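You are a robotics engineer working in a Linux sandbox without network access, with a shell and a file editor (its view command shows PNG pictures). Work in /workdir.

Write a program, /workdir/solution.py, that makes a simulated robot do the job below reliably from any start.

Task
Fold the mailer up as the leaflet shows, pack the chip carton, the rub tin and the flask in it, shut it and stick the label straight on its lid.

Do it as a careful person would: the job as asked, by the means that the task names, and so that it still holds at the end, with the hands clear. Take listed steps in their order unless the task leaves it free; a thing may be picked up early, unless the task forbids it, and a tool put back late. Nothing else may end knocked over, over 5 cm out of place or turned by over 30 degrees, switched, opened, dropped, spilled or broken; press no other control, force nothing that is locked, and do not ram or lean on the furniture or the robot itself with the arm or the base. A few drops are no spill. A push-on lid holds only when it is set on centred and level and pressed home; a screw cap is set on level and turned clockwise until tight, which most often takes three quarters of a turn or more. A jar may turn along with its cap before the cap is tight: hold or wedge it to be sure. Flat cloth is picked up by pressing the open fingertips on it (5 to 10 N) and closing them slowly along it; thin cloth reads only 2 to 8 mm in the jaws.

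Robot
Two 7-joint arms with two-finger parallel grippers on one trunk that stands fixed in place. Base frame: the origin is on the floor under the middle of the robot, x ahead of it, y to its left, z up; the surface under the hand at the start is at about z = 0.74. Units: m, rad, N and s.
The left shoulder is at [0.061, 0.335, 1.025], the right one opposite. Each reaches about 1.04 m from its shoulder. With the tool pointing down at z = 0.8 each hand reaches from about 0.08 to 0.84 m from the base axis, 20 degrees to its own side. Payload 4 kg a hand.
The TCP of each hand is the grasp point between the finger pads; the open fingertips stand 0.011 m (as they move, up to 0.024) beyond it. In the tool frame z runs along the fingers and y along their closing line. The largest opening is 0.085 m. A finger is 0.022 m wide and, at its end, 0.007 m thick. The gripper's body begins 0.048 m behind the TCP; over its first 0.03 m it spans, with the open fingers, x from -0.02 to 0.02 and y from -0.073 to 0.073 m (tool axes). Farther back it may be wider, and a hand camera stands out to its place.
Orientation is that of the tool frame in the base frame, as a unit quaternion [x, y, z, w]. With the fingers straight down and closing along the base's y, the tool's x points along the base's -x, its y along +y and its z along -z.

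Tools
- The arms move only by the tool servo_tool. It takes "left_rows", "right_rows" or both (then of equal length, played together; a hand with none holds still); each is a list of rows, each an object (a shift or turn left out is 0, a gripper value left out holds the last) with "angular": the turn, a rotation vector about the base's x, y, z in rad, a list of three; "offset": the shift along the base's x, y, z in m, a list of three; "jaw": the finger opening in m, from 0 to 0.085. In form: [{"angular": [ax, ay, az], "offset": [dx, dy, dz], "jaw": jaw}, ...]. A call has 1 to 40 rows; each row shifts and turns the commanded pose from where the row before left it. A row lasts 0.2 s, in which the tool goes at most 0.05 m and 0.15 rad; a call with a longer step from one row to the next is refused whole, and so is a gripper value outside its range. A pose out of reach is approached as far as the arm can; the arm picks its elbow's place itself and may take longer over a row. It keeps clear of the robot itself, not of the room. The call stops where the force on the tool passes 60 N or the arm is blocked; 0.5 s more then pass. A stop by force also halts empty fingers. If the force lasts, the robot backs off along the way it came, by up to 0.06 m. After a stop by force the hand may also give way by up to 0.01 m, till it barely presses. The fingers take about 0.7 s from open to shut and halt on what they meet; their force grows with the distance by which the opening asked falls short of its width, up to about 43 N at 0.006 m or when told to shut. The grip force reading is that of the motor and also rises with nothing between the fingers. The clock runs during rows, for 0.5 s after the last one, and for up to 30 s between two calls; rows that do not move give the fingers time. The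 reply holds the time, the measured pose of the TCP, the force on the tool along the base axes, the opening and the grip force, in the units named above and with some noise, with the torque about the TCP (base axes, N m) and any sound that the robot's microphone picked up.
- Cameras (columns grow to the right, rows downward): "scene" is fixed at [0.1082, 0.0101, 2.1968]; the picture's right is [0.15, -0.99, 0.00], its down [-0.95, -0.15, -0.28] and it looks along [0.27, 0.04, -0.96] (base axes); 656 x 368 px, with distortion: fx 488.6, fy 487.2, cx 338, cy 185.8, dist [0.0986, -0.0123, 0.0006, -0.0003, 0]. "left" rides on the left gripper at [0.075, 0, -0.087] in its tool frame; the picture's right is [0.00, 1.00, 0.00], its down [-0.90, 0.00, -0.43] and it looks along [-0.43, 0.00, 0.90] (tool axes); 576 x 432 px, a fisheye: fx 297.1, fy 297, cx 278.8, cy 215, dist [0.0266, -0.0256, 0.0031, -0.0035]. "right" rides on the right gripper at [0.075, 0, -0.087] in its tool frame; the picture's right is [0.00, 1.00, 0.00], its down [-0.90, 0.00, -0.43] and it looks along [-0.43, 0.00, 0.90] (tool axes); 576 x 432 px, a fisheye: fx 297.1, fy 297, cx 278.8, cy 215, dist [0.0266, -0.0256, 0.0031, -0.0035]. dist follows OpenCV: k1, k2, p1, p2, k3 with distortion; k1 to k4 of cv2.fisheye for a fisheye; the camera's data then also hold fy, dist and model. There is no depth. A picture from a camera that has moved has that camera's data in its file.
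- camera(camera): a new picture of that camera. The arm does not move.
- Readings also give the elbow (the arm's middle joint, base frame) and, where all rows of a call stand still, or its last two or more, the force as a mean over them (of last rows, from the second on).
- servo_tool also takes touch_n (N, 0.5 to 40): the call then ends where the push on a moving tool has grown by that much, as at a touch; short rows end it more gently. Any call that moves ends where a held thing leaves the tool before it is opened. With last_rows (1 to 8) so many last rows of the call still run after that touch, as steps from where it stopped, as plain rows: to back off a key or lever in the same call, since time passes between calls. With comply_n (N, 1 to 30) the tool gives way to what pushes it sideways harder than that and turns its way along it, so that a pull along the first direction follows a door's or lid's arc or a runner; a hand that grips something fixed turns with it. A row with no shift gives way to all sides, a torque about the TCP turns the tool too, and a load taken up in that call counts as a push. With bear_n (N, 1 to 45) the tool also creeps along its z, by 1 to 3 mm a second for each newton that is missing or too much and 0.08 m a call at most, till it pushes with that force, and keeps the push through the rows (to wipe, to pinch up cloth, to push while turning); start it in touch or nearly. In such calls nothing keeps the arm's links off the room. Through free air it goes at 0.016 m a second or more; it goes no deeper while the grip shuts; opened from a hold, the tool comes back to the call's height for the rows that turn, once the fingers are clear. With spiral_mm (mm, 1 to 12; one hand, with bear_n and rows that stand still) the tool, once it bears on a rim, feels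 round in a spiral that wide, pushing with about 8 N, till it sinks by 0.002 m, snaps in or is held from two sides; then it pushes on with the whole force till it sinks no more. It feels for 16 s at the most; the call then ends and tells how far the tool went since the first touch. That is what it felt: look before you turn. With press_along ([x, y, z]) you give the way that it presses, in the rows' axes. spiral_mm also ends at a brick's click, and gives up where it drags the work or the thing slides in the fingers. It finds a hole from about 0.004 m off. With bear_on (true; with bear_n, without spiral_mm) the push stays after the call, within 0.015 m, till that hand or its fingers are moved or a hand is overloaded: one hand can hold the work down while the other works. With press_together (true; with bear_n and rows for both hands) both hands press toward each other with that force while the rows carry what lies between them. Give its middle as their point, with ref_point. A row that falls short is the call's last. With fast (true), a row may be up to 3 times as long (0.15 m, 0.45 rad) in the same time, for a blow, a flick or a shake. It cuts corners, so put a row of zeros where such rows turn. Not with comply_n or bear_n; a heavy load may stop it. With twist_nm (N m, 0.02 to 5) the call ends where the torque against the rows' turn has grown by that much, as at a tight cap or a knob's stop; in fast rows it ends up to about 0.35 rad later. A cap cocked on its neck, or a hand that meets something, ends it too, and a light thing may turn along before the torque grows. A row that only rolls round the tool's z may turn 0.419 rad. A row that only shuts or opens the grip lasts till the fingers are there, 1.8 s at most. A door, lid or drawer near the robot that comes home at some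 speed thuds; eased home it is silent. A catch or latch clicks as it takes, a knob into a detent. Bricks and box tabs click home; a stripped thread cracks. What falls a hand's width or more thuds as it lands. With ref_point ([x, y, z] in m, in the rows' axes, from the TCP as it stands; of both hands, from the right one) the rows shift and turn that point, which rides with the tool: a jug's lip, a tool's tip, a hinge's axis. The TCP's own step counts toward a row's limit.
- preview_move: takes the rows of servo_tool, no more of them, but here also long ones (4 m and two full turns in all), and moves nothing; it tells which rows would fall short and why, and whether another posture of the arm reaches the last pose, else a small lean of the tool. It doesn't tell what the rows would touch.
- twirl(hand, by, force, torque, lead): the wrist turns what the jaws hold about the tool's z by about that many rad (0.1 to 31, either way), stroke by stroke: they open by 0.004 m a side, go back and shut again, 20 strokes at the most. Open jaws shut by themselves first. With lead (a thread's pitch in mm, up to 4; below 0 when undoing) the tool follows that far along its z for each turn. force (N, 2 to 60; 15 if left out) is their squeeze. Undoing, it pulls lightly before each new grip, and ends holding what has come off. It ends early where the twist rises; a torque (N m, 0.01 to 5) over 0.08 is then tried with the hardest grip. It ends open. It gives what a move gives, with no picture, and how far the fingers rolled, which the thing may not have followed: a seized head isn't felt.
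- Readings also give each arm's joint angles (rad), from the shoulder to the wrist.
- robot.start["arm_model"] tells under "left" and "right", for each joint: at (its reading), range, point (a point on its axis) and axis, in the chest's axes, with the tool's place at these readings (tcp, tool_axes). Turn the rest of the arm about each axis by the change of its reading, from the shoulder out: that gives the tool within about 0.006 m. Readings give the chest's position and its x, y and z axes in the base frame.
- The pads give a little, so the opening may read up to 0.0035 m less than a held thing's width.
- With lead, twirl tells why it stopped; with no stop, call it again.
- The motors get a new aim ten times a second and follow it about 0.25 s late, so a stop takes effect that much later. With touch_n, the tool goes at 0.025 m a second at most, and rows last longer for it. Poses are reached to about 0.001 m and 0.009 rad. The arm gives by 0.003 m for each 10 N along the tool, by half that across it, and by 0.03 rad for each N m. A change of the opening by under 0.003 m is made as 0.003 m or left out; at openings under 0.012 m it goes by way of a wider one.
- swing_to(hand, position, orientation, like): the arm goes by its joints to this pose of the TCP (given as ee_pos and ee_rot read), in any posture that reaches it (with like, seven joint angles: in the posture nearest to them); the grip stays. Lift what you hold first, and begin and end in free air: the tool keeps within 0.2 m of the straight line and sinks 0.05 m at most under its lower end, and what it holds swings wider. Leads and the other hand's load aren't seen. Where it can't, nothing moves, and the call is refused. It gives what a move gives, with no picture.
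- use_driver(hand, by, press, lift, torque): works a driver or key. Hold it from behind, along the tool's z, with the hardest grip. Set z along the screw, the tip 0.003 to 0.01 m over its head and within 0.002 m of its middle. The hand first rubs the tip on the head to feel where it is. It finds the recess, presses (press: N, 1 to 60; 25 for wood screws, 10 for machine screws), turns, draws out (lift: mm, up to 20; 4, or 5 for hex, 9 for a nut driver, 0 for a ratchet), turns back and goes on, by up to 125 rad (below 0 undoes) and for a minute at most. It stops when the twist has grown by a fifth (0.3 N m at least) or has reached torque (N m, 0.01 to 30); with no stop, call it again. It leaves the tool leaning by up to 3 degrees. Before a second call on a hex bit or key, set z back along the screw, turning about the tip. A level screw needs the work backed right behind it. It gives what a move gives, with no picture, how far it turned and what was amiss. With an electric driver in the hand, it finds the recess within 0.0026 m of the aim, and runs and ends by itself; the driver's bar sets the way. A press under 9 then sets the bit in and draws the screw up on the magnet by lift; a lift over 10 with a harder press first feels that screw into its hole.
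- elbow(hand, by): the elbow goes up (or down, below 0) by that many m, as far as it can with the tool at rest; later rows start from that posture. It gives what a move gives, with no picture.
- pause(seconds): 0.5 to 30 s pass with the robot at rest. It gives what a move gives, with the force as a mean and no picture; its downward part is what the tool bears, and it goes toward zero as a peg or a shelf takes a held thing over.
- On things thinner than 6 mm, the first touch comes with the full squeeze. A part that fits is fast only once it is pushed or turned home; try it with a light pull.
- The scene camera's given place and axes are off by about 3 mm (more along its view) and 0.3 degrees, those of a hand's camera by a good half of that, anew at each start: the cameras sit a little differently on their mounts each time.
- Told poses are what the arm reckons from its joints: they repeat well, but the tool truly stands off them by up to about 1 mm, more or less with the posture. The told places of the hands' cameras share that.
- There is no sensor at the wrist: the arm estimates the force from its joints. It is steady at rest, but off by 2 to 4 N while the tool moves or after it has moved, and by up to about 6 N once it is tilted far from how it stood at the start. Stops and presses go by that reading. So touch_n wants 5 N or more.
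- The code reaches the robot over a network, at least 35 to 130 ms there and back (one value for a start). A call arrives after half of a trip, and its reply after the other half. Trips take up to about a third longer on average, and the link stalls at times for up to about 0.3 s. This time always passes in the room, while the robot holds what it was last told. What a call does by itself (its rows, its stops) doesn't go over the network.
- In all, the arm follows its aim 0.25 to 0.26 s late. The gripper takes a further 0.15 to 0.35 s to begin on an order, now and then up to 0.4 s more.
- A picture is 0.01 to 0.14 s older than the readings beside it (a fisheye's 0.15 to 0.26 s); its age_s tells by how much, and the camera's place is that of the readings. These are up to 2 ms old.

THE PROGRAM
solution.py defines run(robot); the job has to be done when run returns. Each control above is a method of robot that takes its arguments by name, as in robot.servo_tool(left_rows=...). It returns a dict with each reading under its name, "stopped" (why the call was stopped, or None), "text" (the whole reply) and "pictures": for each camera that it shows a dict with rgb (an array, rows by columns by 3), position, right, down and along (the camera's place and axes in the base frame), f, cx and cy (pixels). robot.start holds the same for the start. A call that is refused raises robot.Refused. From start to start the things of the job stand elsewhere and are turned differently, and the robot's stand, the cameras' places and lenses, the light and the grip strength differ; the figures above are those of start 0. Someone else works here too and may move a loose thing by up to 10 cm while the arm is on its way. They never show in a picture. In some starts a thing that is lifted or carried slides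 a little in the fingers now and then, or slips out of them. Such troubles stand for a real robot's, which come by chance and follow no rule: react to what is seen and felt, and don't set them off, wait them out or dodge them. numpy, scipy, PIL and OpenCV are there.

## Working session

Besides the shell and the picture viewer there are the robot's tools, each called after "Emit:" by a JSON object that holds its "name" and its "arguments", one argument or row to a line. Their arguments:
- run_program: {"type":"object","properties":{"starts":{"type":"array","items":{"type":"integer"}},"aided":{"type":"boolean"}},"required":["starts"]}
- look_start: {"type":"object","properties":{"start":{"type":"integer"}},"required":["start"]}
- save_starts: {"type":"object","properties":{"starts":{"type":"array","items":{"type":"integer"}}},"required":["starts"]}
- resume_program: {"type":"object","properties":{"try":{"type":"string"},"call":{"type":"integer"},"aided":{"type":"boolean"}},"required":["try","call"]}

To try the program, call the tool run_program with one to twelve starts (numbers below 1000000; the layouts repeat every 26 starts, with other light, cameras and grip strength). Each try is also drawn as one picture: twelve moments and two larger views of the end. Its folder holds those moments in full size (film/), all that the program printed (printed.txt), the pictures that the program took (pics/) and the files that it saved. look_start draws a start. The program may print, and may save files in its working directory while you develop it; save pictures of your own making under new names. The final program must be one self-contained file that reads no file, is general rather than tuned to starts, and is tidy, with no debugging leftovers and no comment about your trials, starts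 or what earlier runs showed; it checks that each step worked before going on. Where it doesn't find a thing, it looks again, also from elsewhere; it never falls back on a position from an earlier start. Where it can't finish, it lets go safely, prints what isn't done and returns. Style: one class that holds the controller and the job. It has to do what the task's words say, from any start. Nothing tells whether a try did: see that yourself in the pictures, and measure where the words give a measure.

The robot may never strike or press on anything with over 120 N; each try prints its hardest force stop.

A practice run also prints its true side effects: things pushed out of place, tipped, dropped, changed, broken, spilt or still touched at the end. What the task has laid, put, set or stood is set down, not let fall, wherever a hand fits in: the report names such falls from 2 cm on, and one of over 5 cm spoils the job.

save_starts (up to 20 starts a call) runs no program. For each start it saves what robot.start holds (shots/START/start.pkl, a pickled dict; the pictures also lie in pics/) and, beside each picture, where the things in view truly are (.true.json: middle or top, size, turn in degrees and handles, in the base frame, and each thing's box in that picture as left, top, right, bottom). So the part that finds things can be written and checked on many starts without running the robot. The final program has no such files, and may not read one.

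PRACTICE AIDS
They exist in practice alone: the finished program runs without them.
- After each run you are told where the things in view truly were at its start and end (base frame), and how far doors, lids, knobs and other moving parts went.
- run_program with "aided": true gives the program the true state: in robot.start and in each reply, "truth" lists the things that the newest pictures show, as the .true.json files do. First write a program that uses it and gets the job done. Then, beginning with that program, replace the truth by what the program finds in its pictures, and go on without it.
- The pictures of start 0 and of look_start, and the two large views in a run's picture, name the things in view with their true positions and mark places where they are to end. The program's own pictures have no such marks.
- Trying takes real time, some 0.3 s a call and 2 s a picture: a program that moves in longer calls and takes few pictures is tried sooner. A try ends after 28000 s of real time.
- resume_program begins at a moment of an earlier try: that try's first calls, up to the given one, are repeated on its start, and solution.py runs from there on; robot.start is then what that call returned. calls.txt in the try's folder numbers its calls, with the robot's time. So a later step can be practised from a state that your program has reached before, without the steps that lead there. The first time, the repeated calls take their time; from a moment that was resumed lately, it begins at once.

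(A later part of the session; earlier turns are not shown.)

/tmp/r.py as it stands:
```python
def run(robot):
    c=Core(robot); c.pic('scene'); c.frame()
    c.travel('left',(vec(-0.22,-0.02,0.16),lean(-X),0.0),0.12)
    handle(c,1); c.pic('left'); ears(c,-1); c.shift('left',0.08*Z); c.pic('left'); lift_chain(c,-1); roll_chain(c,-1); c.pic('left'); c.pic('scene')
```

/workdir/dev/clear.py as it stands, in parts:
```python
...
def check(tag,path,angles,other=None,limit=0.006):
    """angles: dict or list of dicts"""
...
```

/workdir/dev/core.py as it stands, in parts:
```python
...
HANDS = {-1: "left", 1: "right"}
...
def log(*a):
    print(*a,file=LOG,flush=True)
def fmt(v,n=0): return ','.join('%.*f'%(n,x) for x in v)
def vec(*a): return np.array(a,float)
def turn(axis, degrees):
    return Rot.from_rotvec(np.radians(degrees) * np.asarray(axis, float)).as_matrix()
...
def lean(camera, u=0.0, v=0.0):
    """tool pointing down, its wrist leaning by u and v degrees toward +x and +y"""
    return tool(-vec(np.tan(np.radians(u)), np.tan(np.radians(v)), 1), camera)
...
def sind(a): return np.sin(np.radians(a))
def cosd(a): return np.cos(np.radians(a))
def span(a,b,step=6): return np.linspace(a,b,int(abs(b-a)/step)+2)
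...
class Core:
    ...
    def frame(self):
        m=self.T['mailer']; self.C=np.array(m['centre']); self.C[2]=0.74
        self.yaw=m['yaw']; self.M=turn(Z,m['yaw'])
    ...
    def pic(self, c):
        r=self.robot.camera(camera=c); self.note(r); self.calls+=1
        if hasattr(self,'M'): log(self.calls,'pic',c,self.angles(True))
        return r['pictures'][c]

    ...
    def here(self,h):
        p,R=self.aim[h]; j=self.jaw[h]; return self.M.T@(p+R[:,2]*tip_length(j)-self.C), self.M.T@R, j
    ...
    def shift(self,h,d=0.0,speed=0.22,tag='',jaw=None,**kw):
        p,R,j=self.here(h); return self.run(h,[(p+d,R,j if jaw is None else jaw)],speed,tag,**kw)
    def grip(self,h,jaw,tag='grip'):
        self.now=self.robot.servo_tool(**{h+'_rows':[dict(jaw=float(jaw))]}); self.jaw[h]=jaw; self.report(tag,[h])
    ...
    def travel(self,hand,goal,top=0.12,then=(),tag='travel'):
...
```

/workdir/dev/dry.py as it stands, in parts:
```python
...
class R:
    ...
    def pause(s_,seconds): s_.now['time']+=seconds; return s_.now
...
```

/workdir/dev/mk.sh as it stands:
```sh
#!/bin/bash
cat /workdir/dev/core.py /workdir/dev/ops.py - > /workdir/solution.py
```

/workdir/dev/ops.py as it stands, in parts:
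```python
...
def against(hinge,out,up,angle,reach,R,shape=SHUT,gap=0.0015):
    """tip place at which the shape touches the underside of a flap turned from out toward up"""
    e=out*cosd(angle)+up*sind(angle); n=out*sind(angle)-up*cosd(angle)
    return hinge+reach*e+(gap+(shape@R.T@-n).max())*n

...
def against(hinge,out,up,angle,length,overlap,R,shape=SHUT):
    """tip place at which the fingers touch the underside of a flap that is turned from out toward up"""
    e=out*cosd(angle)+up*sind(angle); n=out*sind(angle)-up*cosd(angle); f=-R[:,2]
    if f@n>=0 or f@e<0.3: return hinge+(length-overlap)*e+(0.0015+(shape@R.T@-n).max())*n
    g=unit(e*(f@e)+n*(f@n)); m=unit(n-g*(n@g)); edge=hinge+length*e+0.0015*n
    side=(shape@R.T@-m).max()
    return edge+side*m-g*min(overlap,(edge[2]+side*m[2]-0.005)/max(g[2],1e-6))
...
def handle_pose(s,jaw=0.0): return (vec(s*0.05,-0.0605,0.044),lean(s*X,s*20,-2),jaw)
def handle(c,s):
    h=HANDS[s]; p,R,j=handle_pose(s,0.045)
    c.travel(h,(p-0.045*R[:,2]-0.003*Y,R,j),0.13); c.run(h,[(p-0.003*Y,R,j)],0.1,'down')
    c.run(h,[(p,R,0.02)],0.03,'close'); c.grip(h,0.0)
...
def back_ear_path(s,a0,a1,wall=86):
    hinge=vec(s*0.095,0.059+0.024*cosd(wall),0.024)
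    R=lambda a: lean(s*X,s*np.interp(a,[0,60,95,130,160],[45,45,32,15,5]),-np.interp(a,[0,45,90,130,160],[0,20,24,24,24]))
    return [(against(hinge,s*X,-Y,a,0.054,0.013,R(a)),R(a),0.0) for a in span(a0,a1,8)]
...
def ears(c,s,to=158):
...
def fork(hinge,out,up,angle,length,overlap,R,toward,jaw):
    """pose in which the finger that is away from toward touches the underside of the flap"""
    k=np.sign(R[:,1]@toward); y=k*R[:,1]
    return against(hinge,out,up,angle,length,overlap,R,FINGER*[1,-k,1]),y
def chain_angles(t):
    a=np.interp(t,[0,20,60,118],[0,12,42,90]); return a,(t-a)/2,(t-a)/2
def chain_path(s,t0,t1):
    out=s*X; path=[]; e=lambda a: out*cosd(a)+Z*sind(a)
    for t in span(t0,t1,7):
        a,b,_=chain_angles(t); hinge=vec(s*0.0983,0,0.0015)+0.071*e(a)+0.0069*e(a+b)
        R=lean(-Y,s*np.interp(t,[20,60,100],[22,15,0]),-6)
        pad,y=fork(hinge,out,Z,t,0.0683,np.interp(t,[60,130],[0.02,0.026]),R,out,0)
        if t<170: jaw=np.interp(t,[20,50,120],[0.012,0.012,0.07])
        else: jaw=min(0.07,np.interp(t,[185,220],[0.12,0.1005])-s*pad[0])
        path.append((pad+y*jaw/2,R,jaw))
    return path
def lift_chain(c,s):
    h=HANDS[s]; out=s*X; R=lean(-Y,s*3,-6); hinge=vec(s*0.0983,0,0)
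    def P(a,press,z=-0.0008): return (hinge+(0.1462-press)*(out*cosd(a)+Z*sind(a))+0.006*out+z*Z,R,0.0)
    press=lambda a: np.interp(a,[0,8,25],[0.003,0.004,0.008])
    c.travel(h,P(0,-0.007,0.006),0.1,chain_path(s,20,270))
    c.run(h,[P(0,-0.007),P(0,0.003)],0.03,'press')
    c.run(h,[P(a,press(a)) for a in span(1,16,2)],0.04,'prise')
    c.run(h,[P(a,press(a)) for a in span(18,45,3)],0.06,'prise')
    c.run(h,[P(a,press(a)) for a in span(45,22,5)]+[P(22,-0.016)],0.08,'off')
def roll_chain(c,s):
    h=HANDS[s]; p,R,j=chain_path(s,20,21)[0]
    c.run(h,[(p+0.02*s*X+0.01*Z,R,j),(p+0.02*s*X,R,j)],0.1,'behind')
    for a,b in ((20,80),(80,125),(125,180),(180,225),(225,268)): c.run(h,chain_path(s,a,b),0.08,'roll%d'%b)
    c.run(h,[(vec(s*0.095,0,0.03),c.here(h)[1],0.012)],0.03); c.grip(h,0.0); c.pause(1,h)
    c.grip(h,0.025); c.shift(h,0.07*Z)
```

```bash
cd /workdir; cat > /tmp/t.py <<'E'
exec(open('/workdir/dev/clear.py').read())
def bp(s,a0,a1,z,U,V,Rl,wall=86):
    hinge=vec(s*0.095,0.059+z*cosd(wall),z); K=[0,45,90,130,160]
    R=lambda a: lean(turn(Z,-s*np.interp(a,K,Rl))@(s*X),s*np.interp(a,K,U),-np.interp(a,K,V))
    return [(against(hinge,s*X,-Y,a,0.054,0.013,R(a)),R(a),0.0) for a in span(a0,a1,8)]
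for z,U,V,Rl in ((0.03,[45,45,32,15,5],[0,20,21,21,21],[0,0,0,0,0]),(0.03,[45,45,30,12,5],[0,20,20,18,16],[0,0,10,35,60]),(0.03,[45,45,28,10,0],[0,20,18,16,15],[0,0,25,60,85])):
  for bw in (83,90):
    A={'front':88,'back':bw}
    check('z%.3f %d'%(z,bw),bp(-1,-22,158,z,U,V,Rl),[dict(A,**{'left back ear':a}) for a in span(-22,158,8)],handle_pose(1,0.003),0.013)
E
python /tmp/t.py | sed 's/f[12]\/left back ear[^;]*;//g'
```

```text
z0.030 83 24   link/left back ear 10@3(0-6); link/left front ear 10@18(16-20); link/front 12@19(19-20)
z0.030 90 24  link/left back ear 11@0(0-5);  link/left wing 2@23(11-23); link/left front ear 10@18(16-20); link/front 12@19(19-20); link/lid 2@23(21-23)
z0.030 83 24   link/left back ear 10@3(0-6); link/left front ear 13@16(16-16)
z0.030 90 24  link/left back ear 6@23(0-23);  link/left wing 3@23(12-23); link/left front ear 13@16(16-16); box/lid -1@23(21-23); box/tuck 9@23(23-23); f1/back 10@23(23-23); link/lid 11@23(23-23)
z0.030 83 24   link/left back ear 10@3(0-6)
z0.030 90 24  link/left back ear 10@23(0-23);  link/left wing 10@16(14-17); box/lid -2@23(19-23); box/left wing 6@21(19-23); box/tuck 8@23(22-23)
```

```bash
cd /workdir; python - <<'E'
s=open('dev/ops.py').read()
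s=s.replace("hinge=vec(s*0.095,0.059+0.024*cosd(wall),0.024)","hinge=vec(s*0.095,0.059+0.03*cosd(wall),0.03)")
s=s.replace("[0,20,24,24,24]","[0,20,21,22,23]")
open('dev/ops.py','w').write(s)
E
dev/mk.sh < /tmp/r.py; python dev/dry.py 17 && grep -E "LIMIT|OVER|cost" /tmp/log.txt
```

```text
(no output)
```

Emit:
{"name": "resume_program", "arguments": {
  "try": "028_start17",
  "call": 41,
  "aided": true
}}

```text
start 17: the program ran to its end; ended at 208 s after 40 calls; force stops 0; side effects: wm box front is still touched; picture: runs/030_start17/film.png
truly, at the start (base frame, m): mailer middle [0.435, 0.029, 0.741], turned -86.0 degrees; chip carton middle [0.531, 0.374, 0.748], turned 33.0 degrees; mailer inside top [0.439, 0.03, 0.743], turned -86.0 degrees; rub tin middle [0.609, 0.51, 0.748], turned 135.0 degrees; flask middle [0.698, 0.334, 0.748], turned 78.0 degrees; label middle [0.462, -0.363, 0.815], turned -58.0 degrees; mailer left inner wall middle [0.419, 0.24, 0.741], turned to 0.0 degrees (shut 90.0, open 0.0); mailer left wall top middle [0.421, 0.202, 0.741], turned to 0.0 degrees (shut 90.0, open 0.0); mailer left outer wall middle [0.424, 0.163, 0.741], turned to -0.0 degrees (shut 90.0, open 0.0); mailer left back ear middle [0.518, 0.158, 0.741], turned to 0.0 degrees (shut 90.0, open 0.0); mailer right outer wall middle [0.445, -0.104, 0.741], turned to -0.0 degrees (shut 90.0, open 0.0); mailer right wall top middle [0.448, -0.143, 0.741], turned to 0.0 degrees (shut 90.0, open 0.0); mailer right inner wall middle [0.451, -0.181, 0.741], turned to 0.0 degrees (shut 90.0, open 0.0); mailer right back ear middle [0.537, -0.085, 0.741], turned to 0.0 degrees (shut 90.0, open 0.0); mailer left front ear middle [0.333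, 0.143, 0.741], turned to -0.0 degrees (shut 90.0, open 0.0); mailer right front ear middle [0.351, -0.099, 0.741], turned to -0.0 degrees (shut 90.0, open 0.0)
truly, at the end (base frame, m): mailer middle [0.45, 0.029, 0.742], turned -89.0 degrees; chip carton middle [0.531, 0.374, 0.748], turned 33.0 degrees; mailer inside top [0.454, 0.029, 0.743], turned -89.0 degrees; rub tin middle [0.609, 0.51, 0.748], turned 135.0 degrees; flask middle [0.698, 0.334, 0.748], turned 78.0 degrees; label middle [0.462, -0.363, 0.815], turned -58.0 degrees; mailer front wall middle [0.389, 0.028, 0.777], turned to 88.0 degrees (shut 90.0, open 0.0); mailer right front ear middle [0.387, -0.093, 0.776], turned to -9.9 degrees (shut 90.0, open 0.0); mailer left lid wing middle [0.534, 0.144, 0.867], turned to 1.3 degrees (shut 90.0, open 0.0); mailer left front ear middle [0.414, 0.124, 0.777], turned to 87.5 degrees (shut 90.0, open 0.0); mailer left back ear middle [0.489, 0.13, 0.781], turned to 78.3 degrees (shut 90.0, open 0.0); mailer right outer wall middle [0.452, -0.105, 0.742], turned to 0.2 degrees (shut 90.0, open 0.0); mailer left outer wall middle [0.447, 0.163, 0.742], turned to 0.0 degrees (shut 90.0, open 0.0); mailer lid middle [0.536, 0.031, 0.867], turned to 0.5 degrees (shut 90.0, open 0.0); mailer back wall middle [0.516, 0.03, 0.776], turned to 77.3 degrees (shut 90.0, open 0.0); mailer right wall top middle [0.453, -0.144, 0.742], turned to -0.5 degrees (shut 90.0, open 0.0)
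truly, parts that move: mailer left inner wall turns from 90 (shut) to 0 (open) degrees: 0 at the start, -1.6 to 9.5 on the way, -1.6 at the end; mailer left wall top turns from 90 (shut) to 0 (open) degrees: 0 at the start, 0 to 9.9 on the way, 2.9 at the end; mailer left outer wall turns from 90 (shut) to 0 (open) degrees: -0 at the start, -0 to 6 on the way, 0 at the end; mailer left back ear turns from 90 (shut) to 0 (open) degrees: 0 at the start, -3.6 to 149.1 on the way, 78.3 at the end; mailer right outer wall turns from 90 (shut) to 0 (open) degrees: -0 at the start, -0 to 0.2 on the way, 0.2 at the end; mailer right wall top turns from 90 (shut) to 0 (open) degrees: 0 at the start, -0.6 to 0 on the way, -0.5 at the end; mailer right inner wall turns from 90 (shut) to 0 (open) degrees: 0 at the start, 0 to 0.5 on the way, 0.5 at the end; mailer right back ear turns from 90 (shut) to 0 (open) degrees: 0 at the start, -12.2 to 0 on the way, -12.1 at the end
```

```bash
/workdir/dev/L
```

```text
/workdir/runs/030_start17
1 pic scene bw=84 fw=85 lfe=-10 rbe=-12 rfe=-10
2 117s travel l(-219,-20,161) e(1,-0,1) F(2,-0,-3)  | 
   q 0.3,0.3,0.2,1.9,-0.1,0.9,-1.7 sw-1
3 119s travel r(66,-65,85) e(0,0,-1) F(0,-1,1) o45  | 
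   q 1.0,0.5,0.7,2.1,-1.1,0.7,-1.1 sw-18
4 121s down r(51,-64,43) e(0,-0,-1) F(-1,-0,2) o45  | 
5 122s close r(50,-61,43) e(-0,-0,-1) F(-1,-1,2) o20  | 
6 123s grip r(50,-61,43) e(-0,-0,-1) F(-1,-1,2) o3 g28  | fw=88
7 pic left bw=83 fw=88 lfe=-10 rbe=-12 rfe=-10
   cost 0.27, via rest 0.00 sw25
8 126s to rest l(-270,-41,171) e(0,-1,1) F(2,1,-0)  | bw=81
9 131s swing l(-270,-39,170) e(0,1,0) F(-1,-0,-2)  | bw=79
10 133s travel l(-182,103,50) e(-0,1,-0) F(-1,3,4)  | lbe=-4
   q -0.8,1.3,-1.1,1.6,0.4,0.8,-1.7 sw61
11 139s back ear l(-62,34,30) e(0,0,0) F(-1,2,2)  | bw=77 lbe=149
12 144s pause l(-62,34,30) e(0,0,0) F(-1,2,1)  | bw=75
13 147s ease l(-117,25,30) e(-0,0,0) F(-1,2,3)  | lbe=86
14 148s  l(-117,25,100) e(0,0,-0) F(-1,2,2)  | 
15 156s travel l(-127,-98,36) e(0,1,0) F(0,0,1)  | 
   q -0.3,1.0,-1.4,2.3,1.4,1.1,1.1 sw60
16 162s front ear l(-62,-28,36) e(1,2,0) F(-2,1,-2)  | lfe=152
17 166s pause l(-62,-28,36) e(1,2,0) F(-2,1,-2)  | 
18 170s ease l(-120,-22,36) e(0,1,-0) F(1,2,-1)  | lfe=88
19 170s  l(-120,-22,117) e(0,1,1) F(1,1,-2)  | 
20 pic left bw=76 fw=88 lbe=86 lfe=88 rbe=-12? rfe=-10
   cost 0.10, via rest 0.00 sw25
21 173s to rest l(-270,-39,170) e(0,1,-0) F(1,1,-1)  | 
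22 176s swing l(-269,-39,170) e(1,0,-0) F(0,0,-2)  | 
23 178s travel l(-259,0,6) e(-1,0,0) F(1,1,-1)  | 
   q -0.4,0.7,-0.6,2.2,1.0,0.4,2.1 sw23
24 180s press l(-252,1,1) e(-4,1,2) F(-6,0,8)  | 
25 182s prise l(-242,1,38) e(-3,1,-0) F(-4,2,-2) r(52,-61,43) e(2,-0,-1) F(3,-2,2) o3 g28  | liw=10 low=6 lwt=10 M(2,-1,1) y0 t0
26 185s prise l(-202,0,97) e(-0,0,0) F(-1,1,-1) r(50,-61,43) e(-0,-0,-1) F(-1,-0,1) o3 g28  | liw=-2 low=0 lwt=3
27 188s off l(-255,0,60) e(-0,0,-0) F(0,1,-1)  | 
28 189s behind l(-268,-1,15) e(0,-1,0) F(0,1,2) o12  | 
29 192s roll80 l(-178,0,111) e(-0,0,1) F(-0,1,-1) o37  | 
30 194s roll125 l(-114,0,119) e(0,0,0) F(-2,1,-0) o69  | 
31 197s roll180 l(-85,-0,80) e(0,-0,-0) F(0,1,-1) o69  | 
32 199s roll225 l(-80,-0,47) e(0,0,0) F(1,2,1) o40  | 
33 201s roll268 l(-95,-0,31) e(-0,-0,0) F(2,-0,0) o12  | bw=78 lbe=82
34 202s  l(-95,-0,30) e(-0,-0,0) F(1,-1,1) o12  | 
35 204s grip l(-95,-1,30) e(0,-1,0) F(-0,-1,0) o3 g27  | lbe=88 lfe=91
36 205s pause l(-95,-1,30) e(0,-0,0) F(-1,-0,0) o3 g28  | 
37 206s grip l(-95,-1,31) e(0,-1,0) F(0,0,-1) o25  | lbe=78 lfe=88
38 208s  l(-94,-0,100) e(0,-0,-0) F(1,1,-2) o25  | 
39 pic left bw=77 fw=88 lbe=78 lfe=88 liw=-2? lwt=3? rbe=-12? rfe=-10
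40 pic scene bw=77 fw=88 lbe=78 lfe=88 liw=-2? lwt=3? rbe=-12? rfe=-10
```

```bash
cd /workdir; python - <<'E'
s=open('dev/ops.py').read()
a=s.index("def lift_chain"); b=s.index("def roll_chain")
s=s[:a]+'''def lift_chain(c,s):
    h=HANDS[s]; out=s*X; hinge=vec(s*0.0983,0,0.0015)
    def P(a,press=None,dz=0):
        if press is None: press=np.interp(a,[0,8,20,45],[0.003,0.004,0.008,0.011])
        k=np.interp(a,[3,14],[2,30]); R=lean(-Y,s*k,-6); f=out*sind(k)+Z*cosd(k); m=out*cosd(k)-Z*sind(k)
        return (hinge+(0.1462-press)*(out*cosd(a)+Z*sind(a))+0.006*m-np.interp(a,[5,20],[0.0021,0.004])*f+dz*Z,R,0.0)
    c.travel(h,P(0,-0.007,0.006),0.1,[P(a) for a in (0,10,20,45)]+chain_path(s,20,270))
    c.run(h,[P(0,-0.007),P(0)],0.03,'press')
    c.run(h,[P(a) for a in span(1,14,1.5)],0.04,'prise')
    c.run(h,[P(a) for a in span(16,28,3)],0.06,'prise')
    c.run(h,[P(a) for a in span(30,48,3)],0.06,'prise')
    c.run(h,[P(a) for a in span(45,22,5)]+[P(22,-0.02)],0.08,'off')
'''+s[b:]
open('dev/ops.py','w').write(s)
E
dev/mk.sh <<'E'
def run(robot):
    c=Core(robot); c.pic('scene'); c.frame()
    for i in range(3): c.pause(10,'left'); log(c.T['back wall']['now'],c.T['front wall']['now'])
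    c.travel('left',(vec(-0.22,-0.02,0.16),lean(-X),0.0),0.12)
    handle(c,1)
    for i in range(3): c.pause(4,'left'); log(c.T['back wall']['now'],c.T['front wall']['now'])
    ears(c,-1); c.shift('left',0.08*Z); c.pic('left'); lift_chain(c,-1); roll_chain(c,-1); c.pic('left'); c.pic('scene')
E
python dev/dry.py 17 && grep -E "LIMIT|OVER|cost" /tmp/log.txt
```

```text
(no output)
```

Emit:
{"name": "resume_program", "arguments": {
  "try": "028_start17",
  "call": 41,
  "aided": true
}}

```text
start 17: the program ran to its end; ended at 256 s after 46 calls; force stops 0; side effects: wm box front is still touched; picture: runs/031_start17/film.png
truly, at the start (base frame, m): mailer middle [0.435, 0.029, 0.741], turned -86.0 degrees; chip carton middle [0.531, 0.374, 0.748], turned 33.0 degrees; mailer inside top [0.439, 0.03, 0.743], turned -86.0 degrees; rub tin middle [0.609, 0.51, 0.748], turned 135.0 degrees; flask middle [0.698, 0.334, 0.748], turned 78.0 degrees; label middle [0.462, -0.363, 0.815], turned -58.0 degrees; mailer left inner wall middle [0.419, 0.24, 0.741], turned to 0.0 degrees (shut 90.0, open 0.0); mailer left wall top middle [0.421, 0.202, 0.741], turned to 0.0 degrees (shut 90.0, open 0.0); mailer left outer wall middle [0.424, 0.163, 0.741], turned to -0.0 degrees (shut 90.0, open 0.0); mailer left back ear middle [0.518, 0.158, 0.741], turned to 0.0 degrees (shut 90.0, open 0.0); mailer right outer wall middle [0.445, -0.104, 0.741], turned to -0.0 degrees (shut 90.0, open 0.0); mailer right wall top middle [0.448, -0.143, 0.741], turned to 0.0 degrees (shut 90.0, open 0.0); mailer right inner wall middle [0.451, -0.181, 0.741], turned to 0.0 degrees (shut 90.0, open 0.0); mailer right back ear middle [0.537, -0.085, 0.741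], turned to 0.0 degrees (shut 90.0, open 0.0); mailer left front ear middle [0.333, 0.143, 0.741], turned to -0.0 degrees (shut 90.0, open 0.0); mailer right front ear middle [0.351, -0.099, 0.741], turned to -0.0 degrees (shut 90.0, open 0.0)
truly, at the end (base frame, m): mailer middle [0.449, 0.029, 0.742], turned -89.0 degrees; chip carton middle [0.531, 0.374, 0.748], turned 33.0 degrees; mailer inside top [0.453, 0.029, 0.743], turned -89.0 degrees; rub tin middle [0.609, 0.51, 0.748], turned 135.0 degrees; flask middle [0.698, 0.334, 0.748], turned 78.0 degrees; label middle [0.462, -0.363, 0.815], turned -58.0 degrees; mailer left inner wall middle [0.447, 0.14, 0.82], turned to 71.2 degrees (shut 90.0, open 0.0); mailer front wall middle [0.389, 0.027, 0.777], turned to 88.1 degrees (shut 90.0, open 0.0); mailer right front ear middle [0.387, -0.094, 0.775], turned to -9.8 degrees (shut 90.0, open 0.0); mailer left wall top middle [0.447, 0.171, 0.802], turned to 31.2 degrees (shut 90.0, open 0.0); mailer left lid wing middle [0.528, 0.143, 0.869], turned to 1.3 degrees (shut 90.0, open 0.0); mailer left front ear middle [0.414, 0.124, 0.777], turned to 87.8 degrees (shut 90.0, open 0.0); mailer left back ear middle [0.486, 0.126, 0.781], turned to 85.8 degrees (shut 90.0, open 0.0); mailer left outer wall middle [0.447, 0.149, 0.77], turned to 51.3 degrees (shut 90.0, open 0.0); mailer right outer wall middle [0.452, -0.105, 0.742], turned to 0.6 degrees (shut 90.0, open 0.0); mailer lid middle [0.531, 0.03, 0.869], turned to 0.3 degrees (shut 90.0, open 0.0)
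truly, parts that move: mailer left inner wall turns from 90 (shut) to 0 (open) degrees: 0 at the start, 0 to 123.2 on the way, 71.2 at the end; mailer left wall top turns from 90 (shut) to 0 (open) degrees: 0 at the start, 0 to 62.5 on the way, 31.2 at the end; mailer left outer wall turns from 90 (shut) to 0 (open) degrees: -0 at the start, -0 to 90.4 on the way, 51.3 at the end; mailer left back ear turns from 90 (shut) to 0 (open) degrees: 0 at the start, -3.6 to 148.9 on the way, 85.8 at the end; mailer right outer wall turns from 90 (shut) to 0 (open) degrees: -0 at the start, -0 to 0.6 on the way, 0.6 at the end; mailer right wall top turns from 90 (shut) to 0 (open) degrees: 0 at the start, -0.6 to 0 on the way, -0.5 at the end; mailer right inner wall turns from 90 (shut) to 0 (open) degrees: 0 at the start, 0 to 0.5 on the way, 0.5 at the end; mailer right back ear turns from 90 (shut) to 0 (open) degrees: 0 at the start, -12.2 to 0 on the way, -12.1 at the end
```

```bash
/workdir/dev/L
```

```text
/workdir/runs/031_start17
1 pic scene bw=84 fw=85 lfe=-10 rbe=-12 rfe=-10
2 122s pause l(22,-95,115) e(0,0,0) F(-0,-0,-1)  | 
83.66076603419388 85.4
3 133s pause l(22,-95,115) e(0,0,0) F(-0,-0,-1)  | 
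83.66076603419388 85.4
4 143s pause l(22,-95,115) e(0,0,0) F(-0,-0,-1)  | 
83.66076603419388 85.4
5 149s travel l(-219,-21,160) e(1,-0,0) F(3,0,-1)  | 
   q 0.3,0.3,0.1,1.9,-0.1,0.9,-1.7 sw-1
6 151s travel r(65,-65,86) e(-0,0,-0) F(-0,-0,2) o45  | 
   q 1.0,0.5,0.7,2.1,-1.1,0.7,-1.1 sw-18
7 153s down r(50,-63,43) e(0,0,-1) F(-1,-1,2) o45  | 
8 154s close r(50,-61,43) e(-0,-0,-1) F(-1,-1,-0) o20  | 
9 155s grip r(50,-61,43) e(-0,-0,-1) F(-1,-1,-0) o3 g28  | fw=88
10 160s pause l(-219,-21,160) e(1,-1,0) F(2,0,-1)  | bw=81
80.9 88.1
11 164s pause l(-219,-21,160) e(1,-1,0) F(2,0,-1)  | 
79.6 88.1
12 169s pause l(-219,-21,160) e(1,-1,0) F(2,0,-1)  | bw=79
78.6 88.1
   cost 0.27, via rest 0.00 sw25
13 172s to rest l(-270,-41,171) e(0,-1,1) F(2,1,-2)  | 
14 176s swing l(-270,-40,169) e(0,0,-1) F(0,0,-2)  | 
15 180s travel l(-181,103,50) e(0,0,-0) F(-1,2,3)  | lbe=-4
   q -0.8,1.3,-1.1,1.6,0.4,0.8,-1.7 sw61
16 186s back ear l(-62,33,31) e(0,0,1) F(-2,-1,-0)  | lbe=149
17 190s pause l(-62,33,31) e(-0,0,1) F(-2,-2,-0)  | bw=75
18 193s ease l(-118,25,31) e(-0,-0,1) F(1,0,3)  | lbe=86
19 195s  l(-118,25,100) e(-0,1,-0) F(-2,1,2)  | 
20 203s travel l(-127,-99,35) e(0,0,-0) F(0,1,-0)  | 
   q -0.3,1.0,-1.4,2.3,1.5,1.1,1.1 sw61
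21 209s front ear l(-62,-28,36) e(1,1,0) F(-2,1,-1)  | lfe=152
22 213s pause l(-62,-28,36) e(0,1,0) F(-2,1,-1)  | 
23 216s ease l(-121,-23,36) e(-0,1,0) F(1,2,-1)  | lfe=88
24 217s  l(-120,-22,116) e(1,1,0) F(1,1,-2)  | 
25 pic left bw=76 fw=88 lbe=86 lfe=88 rbe=-12? rfe=-10
   cost 0.14, via rest 0.00 sw25
26 220s to rest l(-270,-39,171) e(0,1,1) F(1,1,-3)  | 
27 222s swing l(-270,-40,170) e(-0,0,-0) F(1,1,-4)  | 
28 224s travel l(-256,0,5) e(1,0,-0) F(-1,1,-1)  | 
   q -0.3,0.7,-0.6,2.2,1.0,0.4,2.1 sw23
29 226s press l(-251,1,2) e(-4,0,2) F(-8,1,8)  | 
30 228s prise l(-241,1,29) e(-3,1,-0) F(-6,2,1) r(52,-61,43) e(2,-0,-1) F(5,-1,2) o3 g28  | liw=11 low=2 lwt=11 M(3,-1,1) y0 t0
31 230s prise l(-225,1,60) e(-2,0,0) F(-7,2,1)  | liw=15 low=11 lwt=20 M(2,-1,1) y0 t0
32 232s prise l(-193,0,96) e(-1,0,0) F(-3,2,0)  | low=27 lwt=29
33 234s off l(-256,-0,57) e(-0,-0,-0) F(1,1,0) r(49,-61,43) e(-1,-0,-1) F(-0,-0,1) o3 g28  | liw=3 low=8 lwt=12
34 236s behind l(-268,-0,14) e(0,-0,-0) F(-1,2,1) o12  | 
35 239s roll80 l(-178,-0,110) e(0,-0,0) F(-1,-0,1) o37  | liw=11 low=52 lwt=24
36 241s roll125 l(-114,1,119) e(0,1,0) F(-2,1,0) o69  | lbe=91 lfe=90 low=90
37 244s roll180 l(-85,1,80) e(0,1,0) F(-2,2,2) o70  | lbe=97 liw=23 lwt=62
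38 246s roll225 l(-80,0,48) e(0,0,1) F(-0,0,3) o40  | lbe=94 liw=77 lwt=55
39 248s roll268 l(-91,0,37) e(3,0,7) F(4,-2,14) o20 g28  | lbe=89 liw=114 lwt=48
40 250s  l(-91,0,37) e(4,0,7) F(5,-2,14) o20 g20  | bw=78
41 251s grip l(-95,0,35) e(0,0,5) F(-0,-0,10) o11 g21  | liw=123 lwt=53
42 253s pause l(-95,0,34) e(-0,0,4) F(-1,-1,12) o10 g27  | bw=79 lwt=55
43 255s grip l(-95,-0,35) e(0,-0,5) F(3,0,1) o26  | liw=119 lwt=45
44 256s  l(-95,-1,100) e(-0,-1,-1) F(-1,1,-1) o25  | lbe=86 lfe=88 liw=71 low=51 lwt=31
45 pic left bw=80 fw=88 lbe=86 lfe=88 liw=71 low=51 lwt=31 rbe=-12? rfe=-10
46 pic scene bw=80 fw=88 lbe=86 lfe=88 liw=71 low=51 lwt=31 rbe=-12? rfe=-10
```

```bash
cd /workdir; python - <<'E'
s=open('dev/ops.py').read()
a=s.index("def chain_angles"); b=s.index("def lift_chain")
s=s[:a]+'''def chain_angles(t):
    a=np.interp(t,[0,20,60,115],[0,8,35,90]); b=np.interp(t,[0,20,60,115,192],[0,10,17,22,90]); return a,b,t-a-b
def chain_path(s,t0,t1):
    out=s*X; path=[]; e=lambda a: out*cosd(a)+Z*sind(a)
    for t in span(t0,t1,6):
        a,b,_=chain_angles(t); hinge=vec(s*0.0983,0,0.0015)+0.071*e(a)+0.0069*e(a+b)
        R=lean(-Y,s*np.interp(t,[20,60,110,150,200,255],[30,30,20,10,15,0]),-6)
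        reach=np.interp(t,[50,105,192,215,245],[0.048,0.013,0.013,0.028,0.04])
        pad,y=fork(hinge,out,Z,t,0.0683,0.0683-reach,R,out,0)
        if t<150: jaw=np.interp(t,[60,130],[0.012,0.04])
        else: jaw=(np.interp(t,[150,185,205],[0.128,0.11,0.1008])-s*pad[0])/(y@out)
        path.append((pad+y*jaw/2,R,jaw))
    return path
'''+s[b:]
s=s.replace("((20,80),(80,125),(125,180),(180,225),(225,268))","((20,80),(80,120),(120,160),(160,195),(195,220),(220,245),(245,266))")
s=s.replace("c.run(h,[(vec(s*0.095,0,0.03),c.here(h)[1],0.012)],0.03); c.grip(h,0.0); c.pause(1,h)","c.run(h,[(vec(s*0.095,0,0.033),c.here(h)[1],0.0)],0.03); c.pause(1,h); c.shift(h,-0.008*Z,0.02)")
open('dev/ops.py','w').write(s)
E
cat > /tmp/t.py <<'E'
exec(open('/workdir/dev/clear.py').read())
A={'front':88,'back':80}
A['left back ear']=A['left front ear']=90
P=chain_path(-1,20,268)
check('chain',P,[dict(A,**dict(zip(('left outer','left top','left inner'),chain_angles(t)))) for t in span(20,268,6)],handle_pose(1,0.003))
print([ (fmt(p*1000),round(j*1000)) for p,R,j in P[::3]])
E
python /tmp/t.py
dev/mk.sh <<'E'
def run(robot):
    c=Core(robot); c.pic('scene'); c.pic('left'); c.C=vec(0.45,0.029,0.74); c.yaw=-89; c.M=turn(Z,-89); c.jaw['right']=0
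    roll_chain(c,-1); c.pic('left'); c.pic('scene')
E
grep -n "23[2-6]\." runs/031_start17/calls.txt
```

```text
chain 43 f1/table 2@0(0-0); f2/left inner -0@7(0-42); f1/left outer 1@32(30-42); f1/left front ear 4@32(31-42); f1/left top 2@40(31-42); f1/left back ear 4@42(32-42); link/left outer 1@42(37-42); link/left top 1@42(37-42); link/left inner 1@42(41-42); f2/left front ear 5@42(42-42); f2/left back ear 5@42(42-42); f2/left top 3@42(42-42)
[('-245,0,9', 12), ('-231,0,44', 12), ('-207,0,70', 12), ('-178,0,85', 17), ('-149,0,90', 24), ('-123,0,88', 31), ('-111,0,87', 39), ('-105,0,85', 40), ('-101,0,79', 42), ('-96,0,73', 35), ('-90,0,66', 30), ('-84,0,55', 34), ('-85,0,44', 33), ('-88,0,35', 25), ('-95,0,33', 12)]
73:73 232.1 s servo_tool
74:74 234.3 s servo_tool
75:75 236.1 s servo_tool
```

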